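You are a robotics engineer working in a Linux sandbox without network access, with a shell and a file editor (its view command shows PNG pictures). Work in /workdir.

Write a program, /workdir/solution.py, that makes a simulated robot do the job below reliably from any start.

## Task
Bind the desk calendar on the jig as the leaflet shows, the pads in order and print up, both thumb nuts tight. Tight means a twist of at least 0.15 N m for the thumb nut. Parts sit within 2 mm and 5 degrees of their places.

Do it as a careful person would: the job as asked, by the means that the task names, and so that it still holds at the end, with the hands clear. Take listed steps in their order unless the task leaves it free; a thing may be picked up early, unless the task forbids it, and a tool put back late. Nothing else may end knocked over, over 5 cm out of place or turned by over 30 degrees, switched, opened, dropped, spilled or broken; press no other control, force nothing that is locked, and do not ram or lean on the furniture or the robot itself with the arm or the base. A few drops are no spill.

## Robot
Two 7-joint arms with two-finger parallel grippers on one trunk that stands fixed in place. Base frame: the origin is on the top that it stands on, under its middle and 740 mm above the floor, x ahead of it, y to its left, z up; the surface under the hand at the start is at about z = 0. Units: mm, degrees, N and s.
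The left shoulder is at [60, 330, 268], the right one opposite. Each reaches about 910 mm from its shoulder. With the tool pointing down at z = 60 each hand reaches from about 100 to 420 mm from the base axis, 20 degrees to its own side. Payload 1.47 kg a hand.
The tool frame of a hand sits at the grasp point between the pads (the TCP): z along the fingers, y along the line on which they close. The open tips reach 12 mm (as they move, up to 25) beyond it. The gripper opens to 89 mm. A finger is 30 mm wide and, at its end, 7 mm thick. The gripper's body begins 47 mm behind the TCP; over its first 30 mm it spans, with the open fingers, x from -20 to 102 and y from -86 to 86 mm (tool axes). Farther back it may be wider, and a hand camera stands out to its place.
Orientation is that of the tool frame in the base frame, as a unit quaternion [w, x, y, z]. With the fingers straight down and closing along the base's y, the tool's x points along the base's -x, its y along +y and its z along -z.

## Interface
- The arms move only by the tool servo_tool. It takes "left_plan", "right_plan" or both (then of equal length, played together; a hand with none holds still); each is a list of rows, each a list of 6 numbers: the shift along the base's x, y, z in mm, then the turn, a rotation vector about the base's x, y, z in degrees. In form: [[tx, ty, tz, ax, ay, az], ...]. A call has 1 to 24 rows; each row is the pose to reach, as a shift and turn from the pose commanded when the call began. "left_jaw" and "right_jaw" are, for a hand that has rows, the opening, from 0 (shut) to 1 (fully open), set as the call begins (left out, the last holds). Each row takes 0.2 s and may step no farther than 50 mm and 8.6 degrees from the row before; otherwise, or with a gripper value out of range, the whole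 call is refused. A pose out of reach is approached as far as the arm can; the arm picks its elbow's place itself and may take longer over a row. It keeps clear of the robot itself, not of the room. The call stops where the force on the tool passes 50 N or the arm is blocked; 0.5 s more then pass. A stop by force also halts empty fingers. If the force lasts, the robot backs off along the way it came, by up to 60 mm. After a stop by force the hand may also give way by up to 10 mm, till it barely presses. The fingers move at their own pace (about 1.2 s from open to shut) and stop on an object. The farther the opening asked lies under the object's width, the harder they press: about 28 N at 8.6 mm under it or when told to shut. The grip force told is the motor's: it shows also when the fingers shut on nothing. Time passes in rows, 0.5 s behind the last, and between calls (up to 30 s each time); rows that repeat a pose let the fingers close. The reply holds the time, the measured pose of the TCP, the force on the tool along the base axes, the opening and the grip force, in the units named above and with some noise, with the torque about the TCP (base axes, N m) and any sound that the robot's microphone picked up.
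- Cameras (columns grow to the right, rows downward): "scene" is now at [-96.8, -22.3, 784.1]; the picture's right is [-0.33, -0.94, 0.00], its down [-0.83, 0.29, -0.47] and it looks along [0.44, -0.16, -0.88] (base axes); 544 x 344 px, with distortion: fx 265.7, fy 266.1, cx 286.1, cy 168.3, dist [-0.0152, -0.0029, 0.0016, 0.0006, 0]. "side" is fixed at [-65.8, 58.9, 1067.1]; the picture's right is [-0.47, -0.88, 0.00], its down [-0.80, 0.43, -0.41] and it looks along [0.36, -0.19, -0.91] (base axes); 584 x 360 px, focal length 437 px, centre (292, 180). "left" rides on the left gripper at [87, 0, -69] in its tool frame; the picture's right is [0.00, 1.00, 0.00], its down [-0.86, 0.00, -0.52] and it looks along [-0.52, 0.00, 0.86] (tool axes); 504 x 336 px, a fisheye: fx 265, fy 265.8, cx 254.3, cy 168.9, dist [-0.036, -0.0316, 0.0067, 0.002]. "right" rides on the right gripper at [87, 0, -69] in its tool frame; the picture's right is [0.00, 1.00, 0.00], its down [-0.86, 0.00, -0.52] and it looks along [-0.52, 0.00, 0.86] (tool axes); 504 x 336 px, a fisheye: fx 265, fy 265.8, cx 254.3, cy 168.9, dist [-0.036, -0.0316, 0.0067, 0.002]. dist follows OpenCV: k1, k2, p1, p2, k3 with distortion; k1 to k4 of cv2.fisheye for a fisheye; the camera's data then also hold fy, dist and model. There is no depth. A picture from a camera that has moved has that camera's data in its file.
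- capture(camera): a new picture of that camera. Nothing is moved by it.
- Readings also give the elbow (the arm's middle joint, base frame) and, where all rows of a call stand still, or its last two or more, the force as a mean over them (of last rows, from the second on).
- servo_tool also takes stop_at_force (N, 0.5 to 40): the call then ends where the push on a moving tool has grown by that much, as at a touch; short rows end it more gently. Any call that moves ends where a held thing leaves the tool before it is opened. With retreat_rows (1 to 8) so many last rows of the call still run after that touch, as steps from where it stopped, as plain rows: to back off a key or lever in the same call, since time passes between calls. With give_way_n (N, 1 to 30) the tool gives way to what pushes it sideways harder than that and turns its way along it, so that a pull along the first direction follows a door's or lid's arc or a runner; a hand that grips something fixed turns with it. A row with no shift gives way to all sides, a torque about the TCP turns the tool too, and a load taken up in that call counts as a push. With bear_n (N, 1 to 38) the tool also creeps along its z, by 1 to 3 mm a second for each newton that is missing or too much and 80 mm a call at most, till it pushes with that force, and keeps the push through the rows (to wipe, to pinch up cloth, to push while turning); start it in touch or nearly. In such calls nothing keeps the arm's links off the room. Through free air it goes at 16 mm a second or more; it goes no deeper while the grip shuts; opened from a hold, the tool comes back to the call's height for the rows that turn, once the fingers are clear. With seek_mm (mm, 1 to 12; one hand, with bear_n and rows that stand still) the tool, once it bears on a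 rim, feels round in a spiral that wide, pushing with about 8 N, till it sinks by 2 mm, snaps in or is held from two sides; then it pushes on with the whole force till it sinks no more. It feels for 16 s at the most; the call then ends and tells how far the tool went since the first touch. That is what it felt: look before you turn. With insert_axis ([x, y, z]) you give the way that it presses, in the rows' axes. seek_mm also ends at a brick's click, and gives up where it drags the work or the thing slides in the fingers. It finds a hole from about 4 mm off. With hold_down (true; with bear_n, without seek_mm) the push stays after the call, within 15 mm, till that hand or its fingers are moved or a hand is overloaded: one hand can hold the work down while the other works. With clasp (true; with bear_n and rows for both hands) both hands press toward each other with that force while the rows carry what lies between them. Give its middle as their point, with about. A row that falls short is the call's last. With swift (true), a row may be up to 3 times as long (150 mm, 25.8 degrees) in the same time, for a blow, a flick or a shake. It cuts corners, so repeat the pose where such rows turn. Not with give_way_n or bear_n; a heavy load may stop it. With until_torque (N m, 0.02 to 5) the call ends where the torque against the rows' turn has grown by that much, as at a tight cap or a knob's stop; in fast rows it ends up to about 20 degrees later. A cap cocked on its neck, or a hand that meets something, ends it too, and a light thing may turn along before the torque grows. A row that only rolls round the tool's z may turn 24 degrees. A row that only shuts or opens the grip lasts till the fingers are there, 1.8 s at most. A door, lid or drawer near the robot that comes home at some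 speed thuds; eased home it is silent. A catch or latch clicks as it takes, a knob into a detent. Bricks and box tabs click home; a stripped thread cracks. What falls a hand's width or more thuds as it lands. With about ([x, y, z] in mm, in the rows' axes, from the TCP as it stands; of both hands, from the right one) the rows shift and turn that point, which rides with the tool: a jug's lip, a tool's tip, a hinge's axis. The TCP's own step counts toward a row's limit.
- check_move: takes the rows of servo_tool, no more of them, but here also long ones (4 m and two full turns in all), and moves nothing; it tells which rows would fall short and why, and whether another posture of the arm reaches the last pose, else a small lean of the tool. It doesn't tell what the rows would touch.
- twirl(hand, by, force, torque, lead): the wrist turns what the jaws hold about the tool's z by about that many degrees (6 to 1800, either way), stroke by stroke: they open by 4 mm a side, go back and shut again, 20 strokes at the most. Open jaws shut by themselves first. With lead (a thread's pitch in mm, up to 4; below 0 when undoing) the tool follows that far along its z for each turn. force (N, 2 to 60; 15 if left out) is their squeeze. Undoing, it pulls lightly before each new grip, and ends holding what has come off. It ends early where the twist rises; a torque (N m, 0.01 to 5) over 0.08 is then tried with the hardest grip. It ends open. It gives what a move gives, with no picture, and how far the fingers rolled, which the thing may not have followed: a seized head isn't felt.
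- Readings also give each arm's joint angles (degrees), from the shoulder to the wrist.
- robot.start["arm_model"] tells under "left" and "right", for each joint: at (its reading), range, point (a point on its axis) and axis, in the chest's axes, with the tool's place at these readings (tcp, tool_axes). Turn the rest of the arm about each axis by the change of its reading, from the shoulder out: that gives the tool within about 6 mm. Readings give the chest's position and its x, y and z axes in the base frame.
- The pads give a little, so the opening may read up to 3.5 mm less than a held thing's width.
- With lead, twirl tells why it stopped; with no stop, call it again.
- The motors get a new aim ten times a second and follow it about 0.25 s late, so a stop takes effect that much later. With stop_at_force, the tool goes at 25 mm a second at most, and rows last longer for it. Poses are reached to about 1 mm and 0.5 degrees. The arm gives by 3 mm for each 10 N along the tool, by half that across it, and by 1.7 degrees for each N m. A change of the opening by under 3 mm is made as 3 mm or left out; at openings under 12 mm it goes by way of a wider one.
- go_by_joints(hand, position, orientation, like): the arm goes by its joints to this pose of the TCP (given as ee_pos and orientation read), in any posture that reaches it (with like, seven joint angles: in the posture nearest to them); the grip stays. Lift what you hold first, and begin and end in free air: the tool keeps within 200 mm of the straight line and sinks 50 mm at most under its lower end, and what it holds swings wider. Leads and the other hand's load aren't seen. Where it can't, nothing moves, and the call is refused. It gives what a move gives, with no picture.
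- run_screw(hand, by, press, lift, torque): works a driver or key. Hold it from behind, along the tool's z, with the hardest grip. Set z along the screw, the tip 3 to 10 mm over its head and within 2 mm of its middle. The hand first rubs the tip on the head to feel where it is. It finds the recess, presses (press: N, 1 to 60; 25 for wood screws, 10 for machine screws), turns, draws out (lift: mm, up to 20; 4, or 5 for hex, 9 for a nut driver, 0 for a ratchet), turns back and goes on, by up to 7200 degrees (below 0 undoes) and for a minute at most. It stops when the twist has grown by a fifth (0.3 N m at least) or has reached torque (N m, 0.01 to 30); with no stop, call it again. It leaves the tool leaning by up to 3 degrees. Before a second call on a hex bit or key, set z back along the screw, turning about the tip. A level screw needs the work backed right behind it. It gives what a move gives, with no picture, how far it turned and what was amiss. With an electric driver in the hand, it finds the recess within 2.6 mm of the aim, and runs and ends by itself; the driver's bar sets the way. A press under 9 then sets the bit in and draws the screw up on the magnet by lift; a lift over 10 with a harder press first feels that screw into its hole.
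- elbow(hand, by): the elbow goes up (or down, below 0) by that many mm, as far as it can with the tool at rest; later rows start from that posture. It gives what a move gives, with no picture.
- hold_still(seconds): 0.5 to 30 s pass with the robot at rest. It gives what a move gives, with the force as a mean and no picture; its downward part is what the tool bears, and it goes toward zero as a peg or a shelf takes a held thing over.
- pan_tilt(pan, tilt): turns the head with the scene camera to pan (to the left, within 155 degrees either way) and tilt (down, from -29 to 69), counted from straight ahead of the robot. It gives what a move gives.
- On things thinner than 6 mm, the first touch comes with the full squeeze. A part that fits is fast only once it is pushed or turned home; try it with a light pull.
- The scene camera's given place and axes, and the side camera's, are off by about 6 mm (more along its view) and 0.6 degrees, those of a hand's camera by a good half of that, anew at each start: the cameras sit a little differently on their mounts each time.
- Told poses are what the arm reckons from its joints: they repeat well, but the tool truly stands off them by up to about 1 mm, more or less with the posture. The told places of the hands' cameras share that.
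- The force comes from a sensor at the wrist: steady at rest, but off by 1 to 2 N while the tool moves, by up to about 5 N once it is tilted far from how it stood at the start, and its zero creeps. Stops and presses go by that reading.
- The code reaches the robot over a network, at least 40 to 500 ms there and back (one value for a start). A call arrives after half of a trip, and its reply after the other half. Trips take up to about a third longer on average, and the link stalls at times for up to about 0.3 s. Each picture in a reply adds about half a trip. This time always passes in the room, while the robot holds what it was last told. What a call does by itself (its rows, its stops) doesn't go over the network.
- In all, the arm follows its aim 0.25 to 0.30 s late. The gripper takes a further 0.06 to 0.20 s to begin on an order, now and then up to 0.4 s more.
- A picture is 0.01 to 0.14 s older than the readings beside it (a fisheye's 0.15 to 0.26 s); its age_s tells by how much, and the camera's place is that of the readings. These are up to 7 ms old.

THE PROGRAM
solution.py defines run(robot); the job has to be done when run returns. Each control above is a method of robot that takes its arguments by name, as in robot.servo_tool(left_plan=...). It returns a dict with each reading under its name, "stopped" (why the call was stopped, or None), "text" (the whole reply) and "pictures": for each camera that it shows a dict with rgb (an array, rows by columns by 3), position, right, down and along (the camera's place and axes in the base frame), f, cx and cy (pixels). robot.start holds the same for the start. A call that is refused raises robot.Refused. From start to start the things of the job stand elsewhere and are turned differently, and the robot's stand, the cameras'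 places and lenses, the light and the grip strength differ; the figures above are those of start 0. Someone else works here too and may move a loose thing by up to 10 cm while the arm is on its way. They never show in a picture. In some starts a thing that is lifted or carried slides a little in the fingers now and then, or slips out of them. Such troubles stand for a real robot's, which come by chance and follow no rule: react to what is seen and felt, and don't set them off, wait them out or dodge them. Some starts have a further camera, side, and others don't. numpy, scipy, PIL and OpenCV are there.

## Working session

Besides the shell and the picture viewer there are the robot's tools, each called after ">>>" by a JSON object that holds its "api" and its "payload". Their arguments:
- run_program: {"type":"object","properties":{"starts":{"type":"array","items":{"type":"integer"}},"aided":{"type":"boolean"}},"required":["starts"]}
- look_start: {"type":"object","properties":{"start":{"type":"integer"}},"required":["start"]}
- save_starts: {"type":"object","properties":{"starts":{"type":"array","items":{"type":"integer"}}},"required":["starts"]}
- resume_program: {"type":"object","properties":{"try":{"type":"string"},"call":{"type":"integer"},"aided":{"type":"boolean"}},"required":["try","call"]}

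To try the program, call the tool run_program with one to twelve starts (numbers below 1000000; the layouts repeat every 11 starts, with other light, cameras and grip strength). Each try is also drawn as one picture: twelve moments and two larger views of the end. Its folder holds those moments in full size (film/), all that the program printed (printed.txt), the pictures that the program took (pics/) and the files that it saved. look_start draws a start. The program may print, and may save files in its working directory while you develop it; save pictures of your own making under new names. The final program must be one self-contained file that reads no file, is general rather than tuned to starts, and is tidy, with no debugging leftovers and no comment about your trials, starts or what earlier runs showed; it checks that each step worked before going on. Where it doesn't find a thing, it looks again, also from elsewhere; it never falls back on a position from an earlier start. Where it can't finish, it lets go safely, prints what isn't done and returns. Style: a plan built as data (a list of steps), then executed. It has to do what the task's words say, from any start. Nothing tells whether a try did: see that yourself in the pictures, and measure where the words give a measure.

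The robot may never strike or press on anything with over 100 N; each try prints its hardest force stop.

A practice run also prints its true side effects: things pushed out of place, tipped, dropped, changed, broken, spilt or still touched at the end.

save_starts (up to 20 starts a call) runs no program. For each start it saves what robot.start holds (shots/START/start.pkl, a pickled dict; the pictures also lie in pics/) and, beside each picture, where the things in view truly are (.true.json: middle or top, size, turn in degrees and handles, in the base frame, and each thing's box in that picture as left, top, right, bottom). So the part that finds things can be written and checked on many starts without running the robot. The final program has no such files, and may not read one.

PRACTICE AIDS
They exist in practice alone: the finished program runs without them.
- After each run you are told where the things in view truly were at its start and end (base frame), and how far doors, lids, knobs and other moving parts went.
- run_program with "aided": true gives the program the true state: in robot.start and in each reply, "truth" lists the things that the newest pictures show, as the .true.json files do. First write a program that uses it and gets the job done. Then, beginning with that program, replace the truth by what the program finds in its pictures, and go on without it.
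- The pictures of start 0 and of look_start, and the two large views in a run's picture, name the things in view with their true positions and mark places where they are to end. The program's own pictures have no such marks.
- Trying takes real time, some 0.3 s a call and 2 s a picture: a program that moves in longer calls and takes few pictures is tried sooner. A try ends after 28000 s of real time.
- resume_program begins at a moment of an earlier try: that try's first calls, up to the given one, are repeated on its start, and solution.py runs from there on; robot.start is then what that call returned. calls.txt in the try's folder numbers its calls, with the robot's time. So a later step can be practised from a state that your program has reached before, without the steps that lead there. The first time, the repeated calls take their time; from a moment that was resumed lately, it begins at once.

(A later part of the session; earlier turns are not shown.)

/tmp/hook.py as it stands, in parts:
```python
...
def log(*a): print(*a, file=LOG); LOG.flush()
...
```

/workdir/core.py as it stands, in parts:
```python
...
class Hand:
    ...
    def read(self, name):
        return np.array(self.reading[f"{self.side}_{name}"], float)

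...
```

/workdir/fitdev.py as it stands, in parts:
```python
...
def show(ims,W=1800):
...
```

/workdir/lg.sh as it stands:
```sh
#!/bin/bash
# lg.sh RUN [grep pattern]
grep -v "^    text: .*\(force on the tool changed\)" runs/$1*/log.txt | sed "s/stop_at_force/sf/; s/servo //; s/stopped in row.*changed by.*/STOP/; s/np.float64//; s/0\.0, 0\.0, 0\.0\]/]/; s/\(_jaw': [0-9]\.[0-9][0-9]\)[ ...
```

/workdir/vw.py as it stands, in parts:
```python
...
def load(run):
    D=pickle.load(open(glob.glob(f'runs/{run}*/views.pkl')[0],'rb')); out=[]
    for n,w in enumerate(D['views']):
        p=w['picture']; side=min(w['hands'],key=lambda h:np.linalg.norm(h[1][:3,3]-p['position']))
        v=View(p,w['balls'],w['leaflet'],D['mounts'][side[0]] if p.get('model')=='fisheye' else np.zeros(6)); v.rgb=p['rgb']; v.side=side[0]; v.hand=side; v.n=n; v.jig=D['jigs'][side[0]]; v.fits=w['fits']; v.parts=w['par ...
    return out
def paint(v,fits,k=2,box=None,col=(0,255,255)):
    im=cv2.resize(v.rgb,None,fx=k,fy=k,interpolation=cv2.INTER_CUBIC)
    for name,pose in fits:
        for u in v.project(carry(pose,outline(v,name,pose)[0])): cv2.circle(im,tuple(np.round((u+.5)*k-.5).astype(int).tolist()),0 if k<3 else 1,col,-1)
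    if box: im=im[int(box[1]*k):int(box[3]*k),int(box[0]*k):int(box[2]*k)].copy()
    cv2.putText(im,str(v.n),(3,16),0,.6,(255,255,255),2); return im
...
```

```bash
cd /workdir; for r in 114 117 124; do echo "--- $r"; ./lg.sh 027_start$r "DROP|TROUBLE|in_seat|TRUTH|=====.*drag" 190 | awk '!/TRUTH/ || $0!=p {print} /TRUTH/{p=$0}'; done
```

```text
--- 114
    fit in_seat binding post (301.7 -130.1 25.5 | -0.7 -1.6 0.6) d [ 1.57 -0.24 -0.55 -0.66 -1.63  0.39] shown 1.00 sup 0.93 open 0.00 miss 0.41
    fit in_seat binding post (300.1 -218.5 26.9 | -0.4 1.7 90.2) d [-0.13  1.39  0.9  -1.74 -0.36  0.1 ] shown 1.00 sup 0.92 open 0.00 miss 0.34
DROP back board (281.4 -175.3 90.4 | -0.3 0.0 0.1)
!!! TROUBLE the back board slipped out of the fingers
    TRUTH back board [282.0, -175.0, 32.0] yaw -90.0 tilt 0
    fit in_seat back board (282.2 -175.4 30.9 | -0.4 -0.1 0.1) d [ 0.06 -0.41  0.9  -0.37 -0.13 -0.  ] shown 1.00 sup 0.82 open 0.88 miss 0.44
DROP orange pad (281.9 -174.5 95.1 | -0.2 -0.0 -0.1)
!!! TROUBLE the orange pad slipped out of the fingers
    TRUTH orange pad [282.0, -175.0, 36.0] yaw -90.0 tilt 0
    fit in_seat orange pad (282.9 -176.0 33.9 | 0.8 -0.3 0.3) d [ 0.79 -1.07  0.92  0.82 -0.32  0.14] shown 1.00 sup 0.94 open 0.67 miss 0.36
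DROP yellow pad (287.4 -179.7 96.1 | -0.1 0.2 -0.2)
!!! TROUBLE the yellow pad slipped out of the fingers
    TRUTH yellow pad [269.0, -180.0, 42.0] yaw -90.0 tilt 0
    fit in_seat yellow pad (281.5 -175.2 39.3 | -1.5 -0.2 -0.2) d [-0.64 -0.31  0.33 -1.45 -0.18 -0.29] shown 1.00 sup 0.64 open 0.54 miss 0.69
    fit in_seat yellow pad (283.7 -175.1 42.0 | -2.5 3.1 0.7) d [ 1.57 -0.13  2.97 -2.48  3.07  0.65] shown 0.94 sup 0.82 open 0.43 miss 0.50
    fit in_seat pink pad (282.0 -175.0 45.2 | 0.0 -0.1 0.2) d [-0.22 -0.04  0.24  0.01 -0.11  0.04] shown 1.00 sup 0.99 open 0.79 miss 0.29
!!! TROUBLE the blue pad does not lie as it was last seen
DROP blue pad (282.1 -174.7 92.7 | 0.1 -0.2 -0.1)
!!! TROUBLE the blue pad slipped out of the fingers
    TRUTH blue pad [283.0, -174.0, 54.0] yaw -90.0 tilt 0
    fit in_seat blue pad (283.3 -174.3 50.3 | -0.2 0.3 0.2) d [ 1.15  0.62 -0.71 -0.15  0.34  0.1 ] shown 1.00 sup 0.99 open 1.00 miss 0.15
    TRUTH blue pad [283.0, -175.0, 54.0] yaw -90.0 tilt 0
    fit in_seat green cover (282.2 -174.7 56.2 | 0.1 -0.4 0.4) d [-0.05  0.2  -0.77  0.09 -0.45  0.2 ] shown 1.00 sup 0.99 open 0.84 miss 0.21
DROP header bar (300.1 -175.2 92.2 | -0.0 0.1 0.4)
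!!! TROUBLE the header bar slipped out of the fingers
    TRUTH walnut header bar [300.0, -175.0, 64.0] yaw 90.0 tilt 0
    fit in_seat header bar (300.0 -176.1 62.2 | -1.1 0.7 -0.1) d [-0.19 -1.24  2.19 -1.14  0.7  -0.2 ] shown 1.00 sup 0.89 open 0.68 miss 0.37
DROP thumb nut (300.4 -130.2 96.2 | -0.1 -0.1 -89.6)
!!! TROUBLE the thumb nut slipped out of the fingers
    TRUTH thumb nut [300.0, -130.0, 81.0] yaw -159.0 tilt 0
    TRUTH thumb nut [240.0, -261.0, 7.0] yaw -103.0 tilt 0
    fit in_seat thumb nut (299.0 -129.2 69.6 | -0.2 -0.0 0.1) d [-1.06  0.66  0.58 -0.21 -0.03  0.  ] shown 1.00 sup 0.98 open 0.00 miss 0.28
    TRUTH thumb nut [300.0, -130.0, 75.0] yaw -76.0 tilt 0
    TRUTH thumb nut [240.0, -261.0, 7.0] yaw -103.0 tilt 0
    fit in_seat thumb nut (300.3 -130.6 67.7 | 0.6 0.1 -179.7) d [ 0.19 -0.71 -1.3  -0.62 -0.15  0.14] shown 1.00 sup 0.97 open 0.00 miss 0.29
    TRUTH thumb nut [298.0, -131.0, 79.0] yaw -77.0 tilt 2
    TRUTH thumb nut [299.0, -221.0, 77.0] yaw 103.0 tilt 2
    fit in_seat thumb nut (299.1 -221.0 68.5 | -0.3 0.1 120.4) d [-1.19 -1.11 -0.47  0.09 -0.27  0.23] shown 1.00 sup 0.90 open 0.00 miss 0.37
--- 117
    fit in_seat binding post (348.8 -129.5 26.1 | 1.6 -0.2 90.5) d [-1.21  0.25  0.12  0.2   1.61  0.37] shown 1.00 sup 0.86 open 0.00 miss 0.48
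    fit in_seat binding post (349.5 -219.0 26.3 | 1.0 -1.4 89.7) d [-0.62  0.68  0.26  1.38  1.   -0.41] shown 1.00 sup 0.89 open 0.00 miss 0.37
DROP back board (364.8 -244.2 90.9 | 0.3 0.0 -2.8)
!!! TROUBLE the back board slipped out of the fingers
    TRUTH back board [400.0, -242.0, 2.0] yaw -90.0 tilt 0
    fit in_seat back board (334.5 -173.0 33.0 | -0.4 1.8 0.0) d [ 2.38  1.8   3.05 -0.4   1.78 -0.06] shown 1.00 sup 0.58 open 0.33 miss 0.77
    fit in_seat back board (333.1 -176.8 34.0 | -0.8 -0.3 -0.0) d [ 1.07 -2.01  4.02 -0.79 -0.34 -0.12] shown 1.00 sup 0.49 open 0.52 miss 0.84
    TRUTH back board [332.0, -175.0, 32.0] yaw -90.0 tilt 0
    fit in_seat back board (332.2 -174.3 29.7 | 0.2 0.1 0.6) d [ 0.12  0.47 -0.28  0.24  0.12  0.52] shown 1.00 sup 0.86 open 0.77 miss 0.45
DROP orange pad (334.4 -152.0 91.6 | -0.2 0.2 1.6)
!!! TROUBLE the orange pad slipped out of the fingers
    TRUTH orange pad [318.0, -149.0, 36.0] yaw -90.0 tilt 0
    fit in_seat orange pad (332.1 -175.6 34.2 | -0.6 0.3 0.7) d [-0.   -0.81  1.23 -0.57  0.26  0.57] shown 1.00 sup 0.50 open 0.50 miss 0.88
    fit in_seat orange pad (332.0 -175.4 35.4 | -0.9 3.8 0.0) d [-0.04 -0.69  2.36 -0.92  3.81 -0.01] shown 0.94 sup 0.67 open 0.53 miss 0.70
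DROP yellow pad (338.3 -180.7 96.5 | 0.1 0.1 -0.5)
!!! TROUBLE the yellow pad slipped out of the fingers
    TRUTH yellow pad [316.0, -182.0, 42.0] yaw -91.0 tilt 0
    fit in_seat yellow pad (333.1 -175.5 37.3 | 2.0 0.4 0.2) d [ 0.99 -0.77 -1.65  1.99  0.43  0.13] shown 1.00 sup 0.60 open 0.46 miss 0.78
    fit in_seat yellow pad (333.0 -175.5 36.3 | 0.4 2.4 0.5) d [ 0.9  -0.74 -2.72  0.38  2.4   0.39] shown 0.94 sup 0.65 open 0.61 miss 0.72
    TRUTH yellow pad [332.0, -175.0, 42.0] yaw -90.0 tilt 0
    fit in_seat yellow pad (331.9 -175.6 38.7 | -0.0 -0.5 -0.0) d [-0.15 -0.83 -0.31 -0.01 -0.54 -0.11] shown 1.00 sup 0.97 open 0.75 miss 0.29
    fit in_seat pink pad (331.8 -174.6 44.7 | -0.0 0.1 -0.1) d [-0.3   0.45 -0.28 -0.01  0.06 -0.16] shown 1.00 sup 0.98 open 0.86 miss 0.28
DROP blue pad (341.3 -222.8 95.4 | -0.7 -1.0 -2.2)
!!! TROUBLE the blue pad slipped out of the fingers
    TRUTH blue pad [313.0, -222.0, 54.0] yaw -100.0 tilt 0
    fit in_seat blue pad (331.6 -176.2 48.2 | -1.6 0.3 -0.2) d [-0.48 -1.45 -2.85 -1.59  0.29 -0.3 ] shown 1.00 sup 0.79 open 0.84 miss 0.47
DROP green cover (332.5 -175.1 96.1 | -0.4 -0.1 0.2)
!!! TROUBLE the green cover slipped out of the fingers
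    TRUTH green cover [332.0, -175.0, 58.0] yaw -90.0 tilt 0
    fit in_seat green cover (332.4 -175.4 57.0 | 0.0 -0.3 -0.1) d [ 0.3  -0.68 -0.01  0.01 -0.27 -0.22] shown 1.00 sup 0.94 open 0.68 miss 0.34
    fit in_seat header bar (350.8 -174.9 59.6 | 0.0 0.2 0.1) d [ 0.72  0.2  -0.42  0.04  0.17 -0.01] shown 1.00 sup 0.96 open 0.66 miss 0.42
DROP thumb nut (350.1 -130.6 96.1 | 0.0 -0.1 -179.7)
!!! TROUBLE the thumb nut slipped out of the fingers
    TRUTH thumb nut [198.0, -220.0, 7.0] yaw 13.0 tilt 0
    TRUTH thumb nut [350.0, -130.0, 81.0] yaw 169.0 tilt 0
    fit in_seat thumb nut (349.4 -129.1 69.0 | -0.0 -0.4 0.0) d [-0.58  0.64 -0.   -0.04 -0.41 -0.05] shown 1.00 sup 0.90 open 0.00 miss 0.40
    TRUTH thumb nut [198.0, -220.0, 7.0] yaw 13.0 tilt 0
    TRUTH thumb nut [350.0, -129.0, 73.0] yaw -143.0 tilt 2
    fit in_seat thumb nut (349.3 -130.0 66.4 | 0.3 0.1 -179.9) d [-0.68  0.03 -2.65 -0.32 -0.15  0.03] shown 1.00 sup 0.92 open 0.00 miss 0.41
DROP thumb nut (359.8 -206.1 91.4 | 0.1 0.0 168.6)
!!! TROUBLE the thumb nut slipped out of the fingers
    TRUTH thumb nut [403.0, -208.0, 7.0] yaw -24.0 tilt 180
    TRUTH thumb nut [350.0, -129.0, 73.0] yaw -143.0 tilt 2
    fit in_seat thumb nut (349.5 -219.5 69.2 | -0.0 -0.1 0.1) d [-0.67  0.17  0.15 -0.03 -0.09  0.  ] shown 1.00 sup 0.04 open 0.00 miss 1.42
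    fit in_seat thumb nut (349.5 -220.5 74.4 | 0.1 -0.1 0.1) d [-0.62 -0.8   0.37  0.09 -0.13 -0.03] shown 1.00 sup 0.09 open 0.00 miss 1.39
    TRUTH thumb nut [403.0, -208.0, 7.0] yaw -24.0 tilt 180
    TRUTH thumb nut [350.0, -129.0, 73.0] yaw -143.0 tilt 2
    fit in_seat thumb nut (351.4 -220.1 69.7 | 0.2 0.1 0.1) d [ 1.23 -0.37  0.71  0.21  0.06 -0.02] shown 1.00 sup 0.16 open 0.00 miss 1.30
    fit in_seat thumb nut (349.4 -221.1 73.1 | 0.3 -0.1 0.1) d [-0.74 -1.38 -0.85  0.33 -0.14  0.01] shown 1.00 sup 0.17 open 0.00 miss 1.30
    TRUTH thumb nut [403.0, -208.0, 7.0] yaw -24.0 tilt 180
    TRUTH thumb nut [350.0, -129.0, 73.0] yaw -143.0 tilt 2
    TRUTH thumb nut [430.0, 22.0, 11.0] yaw -21.0 tilt 83
    TRUTH thumb nut [350.0, -129.0, 73.0] yaw -143.0 tilt 2
!!! TROUBLE the thumb nut does not lie as it was last seen
!!! TROUBLE the thumb nut does not lie as it was last seen
!!! TROUBLE the thumb nut does not lie as it was last seen
!!! TROUBLE the thumb nut does not lie as it was last seen
    TRUTH thumb nut [429.0, 22.0, 7.0] yaw -38.0 tilt 0
    TRUTH thumb nut [350.0, -129.0, 73.0] yaw -143.0 tilt 2
    TRUTH thumb nut [350.0, -219.0, 80.0] yaw 56.0 tilt 1
    TRUTH thumb nut [350.0, -128.0, 73.0] yaw -138.0 tilt 3
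    fit in_seat thumb nut (349.4 -218.8 70.3 | -0.2 -0.9 -119.9) d [-0.72  0.88  1.34 -0.68  0.58 -0.04] shown 1.00 sup 0.95 open 0.00 miss 0.33
--- 124
    fit in_seat binding post (251.2 -80.2 25.7 | -0.3 -1.4 -0.4) d [ 0.67 -0.41 -0.33 -0.34 -1.39 -0.39] shown 1.00 sup 0.87 open 0.00 miss 0.44
    fit in_seat binding post (251.1 -169.8 26.6 | 0.4 -1.3 0.1) d [ 0.63 -0.03  0.59  0.41 -1.32  0.17] shown 1.00 sup 0.82 open 0.00 miss 0.50
    fit in_seat back board (232.3 -125.3 30.4 | -0.1 0.1 0.0) d [-0.15 -0.58  0.37 -0.14  0.15  0.08] shown 1.00 sup 0.83 open 0.62 miss 0.50
DROP orange pad (251.7 -62.7 95.4 | -0.4 -0.4 3.2)
!!! TROUBLE the orange pad slipped out of the fingers
    TRUTH orange pad [295.0, -47.0, 10.0] yaw -69.0 tilt 5
    fit in_seat orange pad (232.9 -125.7 36.2 | 3.6 -0.1 -0.1) d [ 0.88 -0.67  3.2   3.57 -0.08 -0.01] shown 1.00 sup 0.86 open 0.54 miss 0.50
    fit in_seat orange pad (232.2 -125.6 27.7 | 1.1 -1.0 -0.1) d [ 0.18 -0.53 -5.3   1.08 -1.02 -0.04] shown 0.95 sup 0.98 open 0.75 miss 0.32
    TRUTH orange pad [232.0, -125.0, 36.0] yaw -90.0 tilt 0
    fit in_seat orange pad (232.5 -124.8 33.1 | 0.2 -0.1 0.2) d [ 0.51  0.2   0.09  0.16 -0.11  0.35] shown 1.00 sup 0.96 open 0.82 miss 0.30
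    fit in_seat yellow pad (231.8 -124.5 38.7 | 0.2 -0.6 -0.1) d [-0.17  0.54 -0.33  0.24 -0.63 -0.01] shown 1.00 sup 0.99 open 0.76 miss 0.28
    fit in_seat pink pad (232.5 -125.2 45.0 | 0.0 -0.3 -0.2) d [ 0.04 -0.44  0.02  0.03 -0.28 -0.18] shown 1.00 sup 1.00 open 0.89 miss 0.28
DROP blue pad (274.7 -94.7 92.2 | -0.2 -0.4 -22.4)
!!! TROUBLE the blue pad slipped out of the fingers
    TRUTH blue pad [312.0, -92.0, 12.0] yaw -75.0 tilt 18
    fit in_seat blue pad (231.4 -125.2 45.8 | 0.6 -0.2 -0.2) d [-0.62 -0.16 -5.23  0.57 -0.24 -0.09] shown 1.00 sup 1.00 open 0.79 miss 0.25
    fit in_seat blue pad (232.1 -125.2 46.4 | 0.5 -1.5 -0.3) d [ 0.14 -0.21 -4.56  0.51 -1.52 -0.19] shown 0.93 sup 0.92 open 0.63 miss 0.35
    TRUTH blue pad [350.0, -40.0, 3.0] yaw 120.0 tilt 0
    TRUTH blue pad [232.0, -125.0, 54.0] yaw -90.0 tilt 0
    fit in_seat blue pad (232.4 -125.1 50.7 | -0.0 0.5 0.0) d [ 0.41 -0.1  -0.26 -0.    0.48  0.14] shown 1.00 sup 1.00 open 0.94 miss 0.24
    fit in_seat green cover (232.5 -126.1 57.1 | 0.4 -1.3 -0.1) d [-0.   -1.39  0.14  0.39 -1.32 -0.07] shown 1.00 sup 0.94 open 0.80 miss 0.33
DROP header bar (268.1 -92.3 92.4 | 0.3 0.3 -15.4)
!!! TROUBLE the header bar slipped out of the fingers
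    TRUTH walnut header bar [273.0, -123.0, 9.0] yaw 91.0 tilt 90
    fit in_seat header bar (250.6 -125.9 61.0 | -0.2 0.3 0.2) d [ 0.64 -0.88  1.01 -0.24  0.32  0.28] shown 1.00 sup 0.44 open 0.72 miss 0.87
    fit in_seat header bar (251.5 -126.1 60.9 | -1.6 -1.7 0.6) d [ 1.52 -1.07  0.85 -1.57 -1.67  0.65] shown 1.00 sup 0.52 open 0.36 miss 0.88
!!! TROUBLE the robot refused go_by_joints: it found no way there; nothing moved
!!! TROUBLE the header bar is no longer where it was
    fit in_seat header bar (247.2 -123.2 59.3 | 1.5 -0.3 0.9) d [-2.76  1.84 -0.68  1.52 -0.31  1.  ] shown 1.00 sup 0.57 open 0.67 miss 0.72
    fit in_seat header bar (251.9 -124.6 58.8 | -0.7 -0.5 -1.8) d [ 1.91  0.46 -1.24 -0.67 -0.5  -1.73] shown 1.00 sup 0.39 open 0.48 miss 1.00
!!! TROUBLE the robot refused go_by_joints: it found no way there; nothing moved
===== 21 ('drag',) call 620 cpu 584 wall 2201
!!! TROUBLE no hand can get at the header bar
    fit in_seat header bar (250.9 -126.0 60.6 | 0.3 0.1 0.4) d [ 0.91 -0.9   0.57  0.28  0.08  0.47] shown 1.00 sup 0.49 open 0.96 miss 0.80
    fit in_seat header bar (251.6 -126.0 60.4 | -1.7 -1.5 0.7) d [ 1.57 -0.91  0.44 -1.74 -1.49  0.82] shown 1.00 sup 0.51 open 0.36 miss 0.89
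!!! TROUBLE the header bar is no longer where it was
    fit in_seat header bar (247.2 -123.1 59.4 | 1.5 0.1 0.6) d [-2.76  1.93 -0.62  1.55  0.08  0.69] shown 1.00 sup 0.59 open 0.58 miss 0.75
    fit in_seat header bar (251.8 -124.3 60.3 | 0.4 -1.0 -0.5) d [ 1.79  0.76  0.26  0.42 -1.   -0.42] shown 1.00 sup 0.46 open 0.48 miss 0.94
!!! TROUBLE the header bar is no longer where it was
    fit in_seat header bar (250.9 -125.0 60.3 | -0.8 -1.5 -0.1) d [ 0.91  0.02  0.27 -0.84 -1.54  0.03] shown 1.00 sup 0.40 open 0.76 miss 0.90
    fit in_seat header bar (249.4 -124.6 61.9 | 0.1 -0.7 -0.2) d [-0.63  0.51  1.87  0.13 -0.67 -0.08] shown 1.00 sup 0.52 open 0.67 miss 0.82
!!! TROUBLE the header bar is no longer where it was
!!! TROUBLE a step failed 6 times
```

```bash
cd /workdir && ./lg.sh 027_start123 "." 170 | sed -n '/^DROP/,$p' | grep -E "TRUTH|capture" | head -12; python3 - <<'P'
from vw import *
import re
def after(run,k,label):
    L=open(glob.glob(f'runs/{run}*/log.txt')[0]).read().split(label)[-1]; return [int(n) for n in re.findall(r'capture.*view (\d+)',L)][:k]
A=after('027_start123',3,'DROP'); B=after('027_start124',3,'DROP'); print(A,B)
V=load('027_start123'); W=load('027_start124')
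show([paint(V[n],[],1) for n in A]+[paint(W[n],[],1) for n in B],1560)
P
./lg.sh 027_start117 "." 200 | sed -n '/^DROP thumb nut (359/,$p' | grep -E "seen|choose|TROUBLE|inspect|fit locate" | cut -c1-150 | head -50
```

```text
80 capture {'camera': 'left'} view 22
    TRUTH binding post [327.0, -129.0, 19.0] yaw -75.0 tilt 136
    TRUTH binding post [315.0, -49.0, 25.0] yaw -147.0 tilt 0
83 capture {'camera': 'left'} view 23
    TRUTH binding post [327.0, -129.0, 19.0] yaw -75.0 tilt 136
    TRUTH binding post [315.0, -49.0, 25.0] yaw -147.0 tilt 0
87 capture {'camera': 'left'} view 24
    TRUTH binding post [327.0, -129.0, 19.0] yaw -75.0 tilt 136
    TRUTH binding post [315.0, -49.0, 25.0] yaw -147.0 tilt 0
90 capture {'camera': 'left'} view 25
    TRUTH binding post [327.0, -129.0, 19.0] yaw -75.0 tilt 136
    TRUTH binding post [315.0, -49.0, 25.0] yaw -147.0 tilt 0
[22, 23, 24] [85, 86, 87]
!!! TROUBLE the thumb nut slipped out of the fingers
    seen thumb nut (403.5 -207.0 14.0 | 180.0 0.0 -178.6) grain 1.00 sup 1.00
    choose thumb nut (403.5 -207.0 14.0 | 180.0 0.0 -178.6) None
    choose thumb nut (403.5 -207.0 14.0 | 180.0 0.0 -178.6) ('left', (0.95), '(409.1 -206.9 27.9 | 0.0 -14.0 -178.6)', [-45.0, -28.0, 0.0, 143.0, 0.0,
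    seen thumb nut (402.1 -207.4 14.0 | -180.0 0.0 -178.6) grain 0.78 sup 0.89
    seen thumb nut (402.4 -207.7 14.1 | -180.0 0.0 -178.6) grain 0.51 sup 0.88
    fit inspect thumb nut (401.1 -208.3 38.4 | 179.9 0.0 -178.4) d [-0.85 -0.65  0.17  0.04 -0.   -0.  ] shown 0.56 sup 0.89 open 0.00 miss 0.31
    seen thumb nut (430.0 14.2 11.4 | -86.6 90.0 0.0) grain 1.08 sup 1.00
    choose thumb nut (430.0 14.2 11.4 | -86.6 90.0 0.0) None
    choose thumb nut (430.0 14.2 11.4 | -86.6 90.0 0.0) ('left', (0.95), '(431.1 34.1 28.7 | 0.0 -10.0 -93.4)', [-45.0, -28.0, 0.0, 143.0, 0.0, 65.0, 
    seen thumb nut (429.6 14.5 11.5 | -83.5 90.0 0.0) grain 0.82 sup 0.95
    seen thumb nut (432.0 33.0 11.9 | 96.8 90.0 0.0) grain 0.52 sup 0.96
!!! TROUBLE the thumb nut does not lie as it was last seen
    choose thumb nut (432.0 33.0 11.9 | 96.8 90.0 0.0) None
    choose thumb nut (432.0 33.0 11.9 | 96.8 90.0 0.0) ('left', (0.95), '(429.2 9.6 29.6 | 0.0 -20.0 83.2)', [-45.0, -28.0, 0.0, 143.0, 0.0, 65.0, -0.
    seen thumb nut (431.2 31.6 11.4 | 92.3 90.0 0.0) grain 0.79 sup 0.85
    seen thumb nut (429.3 13.3 11.3 | -80.9 90.0 0.0) grain 0.51 sup 0.84
!!! TROUBLE the thumb nut does not lie as it was last seen
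    choose thumb nut (429.3 13.3 11.3 | -80.9 90.0 0.0) None
    choose thumb nut (429.3 13.3 11.3 | -80.9 90.0 0.0) ('right', (0.88), '(432.4 32.9 28.7 | 0.0 -10.0 -99.1)', [-19.0, -31.0, 25.0, 142.0, 14.0, 66.
    seen thumb nut (430.0 15.0 11.4 | -87.7 90.0 0.0) grain 0.81 sup 1.00
    seen thumb nut (430.7 33.5 12.0 | 93.7 90.0 0.0) grain 0.51 sup 0.99
!!! TROUBLE the thumb nut does not lie as it was last seen
    choose thumb nut (430.7 33.5 12.0 | 93.7 90.0 0.0) None
    choose thumb nut (430.7 33.5 12.0 | 93.7 90.0 0.0) ('right', (0.95), '(429.4 13.7 29.4 | 0.0 -10.0 86.3)', [-19.0, -31.0, 25.0, 142.0, 14.0, 66.0,
    seen thumb nut (430.8 31.7 11.5 | 94.5 90.0 0.0) grain 0.81 sup 0.78
    seen thumb nut (428.9 14.1 11.4 | -82.5 90.0 0.0) grain 0.51 sup 0.80
!!! TROUBLE the thumb nut does not lie as it was last seen
    choose thumb nut (428.9 14.1 11.4 | -82.5 90.0 0.0) None
    choose thumb nut (428.9 14.1 11.4 | -82.5 90.0 0.0) ('right', (0.6), '(432.0 37.4 29.1 | 0.0 -20.0 -97.5)', [-19.0, -31.0, 25.0, 142.0, 14.0, 66.0
    seen thumb nut (430.0 14.9 11.5 | -87.8 90.0 0.0) grain 0.78 sup 0.96
    seen thumb nut (430.1 15.4 12.3 | -86.5 90.0 0.0) grain 0.55 sup 1.00
    fit inspect thumb nut (430.0 15.7 36.8 | -137.8 90.0 -51.3) d [-0.17  0.53 -0.08 -0.01 -0.01  0.  ] shown 0.63 sup 0.67 open 0.00 miss 0.66
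    seen thumb nut (427.9 22.4 0.0 | 0.0 0.0 -3.1) grain 1.10 sup 0.97
    choose thumb nut (427.9 22.4 0.0 | 0.0 0.0 -3.1) ('right', (1.0), '(427.9 22.4 28.5 | 0.0 -0.0 -3.1)', [-19.0, -31.0, 25.0, 142.0, 14.0, 66.0, -12
    seen thumb nut (427.8 22.6 0.1 | 0.0 0.0 -3.1) grain 0.85 sup 1.00
    seen thumb nut (427.1 22.7 -0.0 | 0.0 0.0 -3.1) grain 0.56 sup 0.99
    fit inspect thumb nut (427.4 23.2 24.3 | 0.0 1.2 -3.1) d [ 0.08  0.2  -0.75  0.07  1.19  0.  ] shown 0.57 sup 0.92 open 0.00 miss 0.45
    fit inspect thumb nut (350.0 -219.5 85.6 | 0.0 -0.2 -120.0) d [ 0.19  0.05  0.01 -0.08  0.25  0.  ] shown 0.55 sup 0.98 open 0.00 miss 0.30
```

View /tmp/m.png

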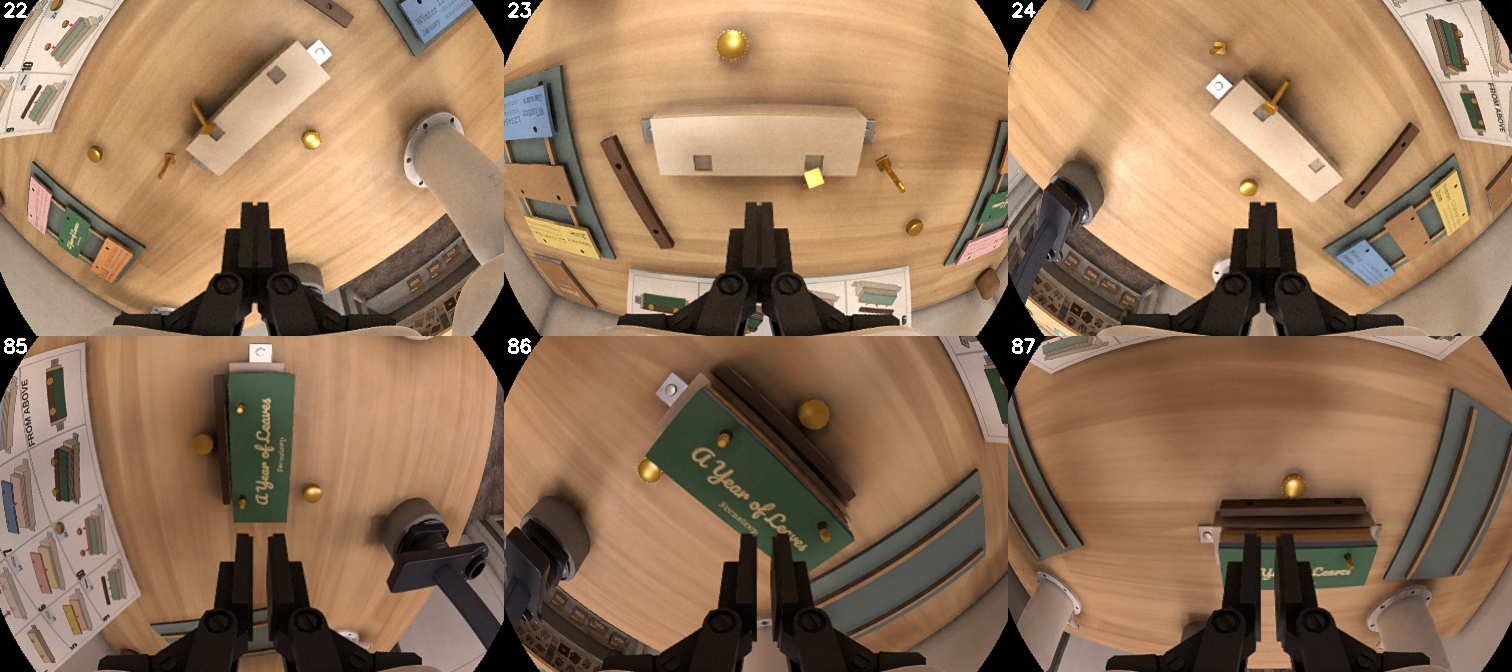

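```bash
cd /workdir && for d in runs/018_* runs/024_*; do grep -B3 "TROUBLE.*slipped" $d/log.txt | grep -E "^[0-9]+ |TROUBLE" | grep -B1 TROUBLE | grep -v "^--" | paste - - | sed -E "s/F \[.*o ([0-9.]+)/o \1/; s/stopped in (row [0-9]+).*!!! TROUBLE/\1/; s/servo //; s/slipped out.*//" | sed "s|^|${d##*start} |" | cut -c1-170; done; grep -l "shifted" runs/0{18,24}*/printed.txt
```

```text
116 196 304s r (6, [0.0, 0.0, 25.0, 0.0, 0.0, 0.0])  -> (404.2 -432.9 61.5 | -0.2 -0.2 91.9) o 47.1 row 6 the yellow pad 
116 236 364s l (6, [0.0, 0.0, 25.0, 0.0, 0.0, 0.0])  -> (379.3 269.8 60.8 | 0.0 0.2 99.8) o 45.9 row 6 the pink pad 
116 352 531s go_by l   -> (333.4 39.5 270.0 | 5.4 8.5 -104.9) o 45.9 stopped (left hand): the held thing left the tool; the commanded pose is now the measured one	!!! TRO
119 68 135s l (6, [0.0, 0.0, 25.0, 0.0, 0.0, 0.0])  -> (392.2 -110.4 79.3 | 0.0 0.0 64.3) o 0.0 row 6 the binding post 
119 164 276s l (6, [0.0, 0.0, 25.0, 0.0, 0.0, 0.0])  -> (273.2 248.3 64.0 | 0.1 -19.6 83.6) o 46.8 row 6 the orange pad 
119 205 344s l (6, [0.0, 0.0, 25.0, 0.0, 0.0, 0.0])  -> (273.2 247.9 62.4 | 0.4 20.3 -95.8) o 46.8 row 5 the orange pad 
119 239 399s l (5, [0.0, 0.0, 86.4, 0.0, 0.0, 0.0])  -> (276.1 277.2 150.9 | -0.0 -19.8 -96.0) o 46.8 row 5 the orange pad 
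121 329 784s twirl l  {'by': 720.0, 'force': 25, 'torque': 0.25, 'lead': 1.0} -> (297.4 -129.9 106.3 | -0.6 1.8 106.3) o 0.0 the grip shut on nothing	!!! TROUBLE the thum
122 148 275s r (15, [-46.1, 288.1, 54.8, 0.1, -0.0, 13.7])  -> (283.3 -178.7 110.1 | -0.2 0.2 89.8) o 44.8 row 14 the back board 
122 266 479s r (6, [0.0, 0.0, 25.0, 0.0, 0.0, 0.0])  -> (234.8 -457.2 61.6 | -0.2 -9.7 76.8) o 46.7 row 5 the blue pad 
126 220 409s l (21, [-80.4, -422.3, 60.0, 0.0, -0.0, 0.7])  -> (378.9 22.0 60.2 | 2.1 3.6 88.4) o 46.3 row 11 the pink pad 
```

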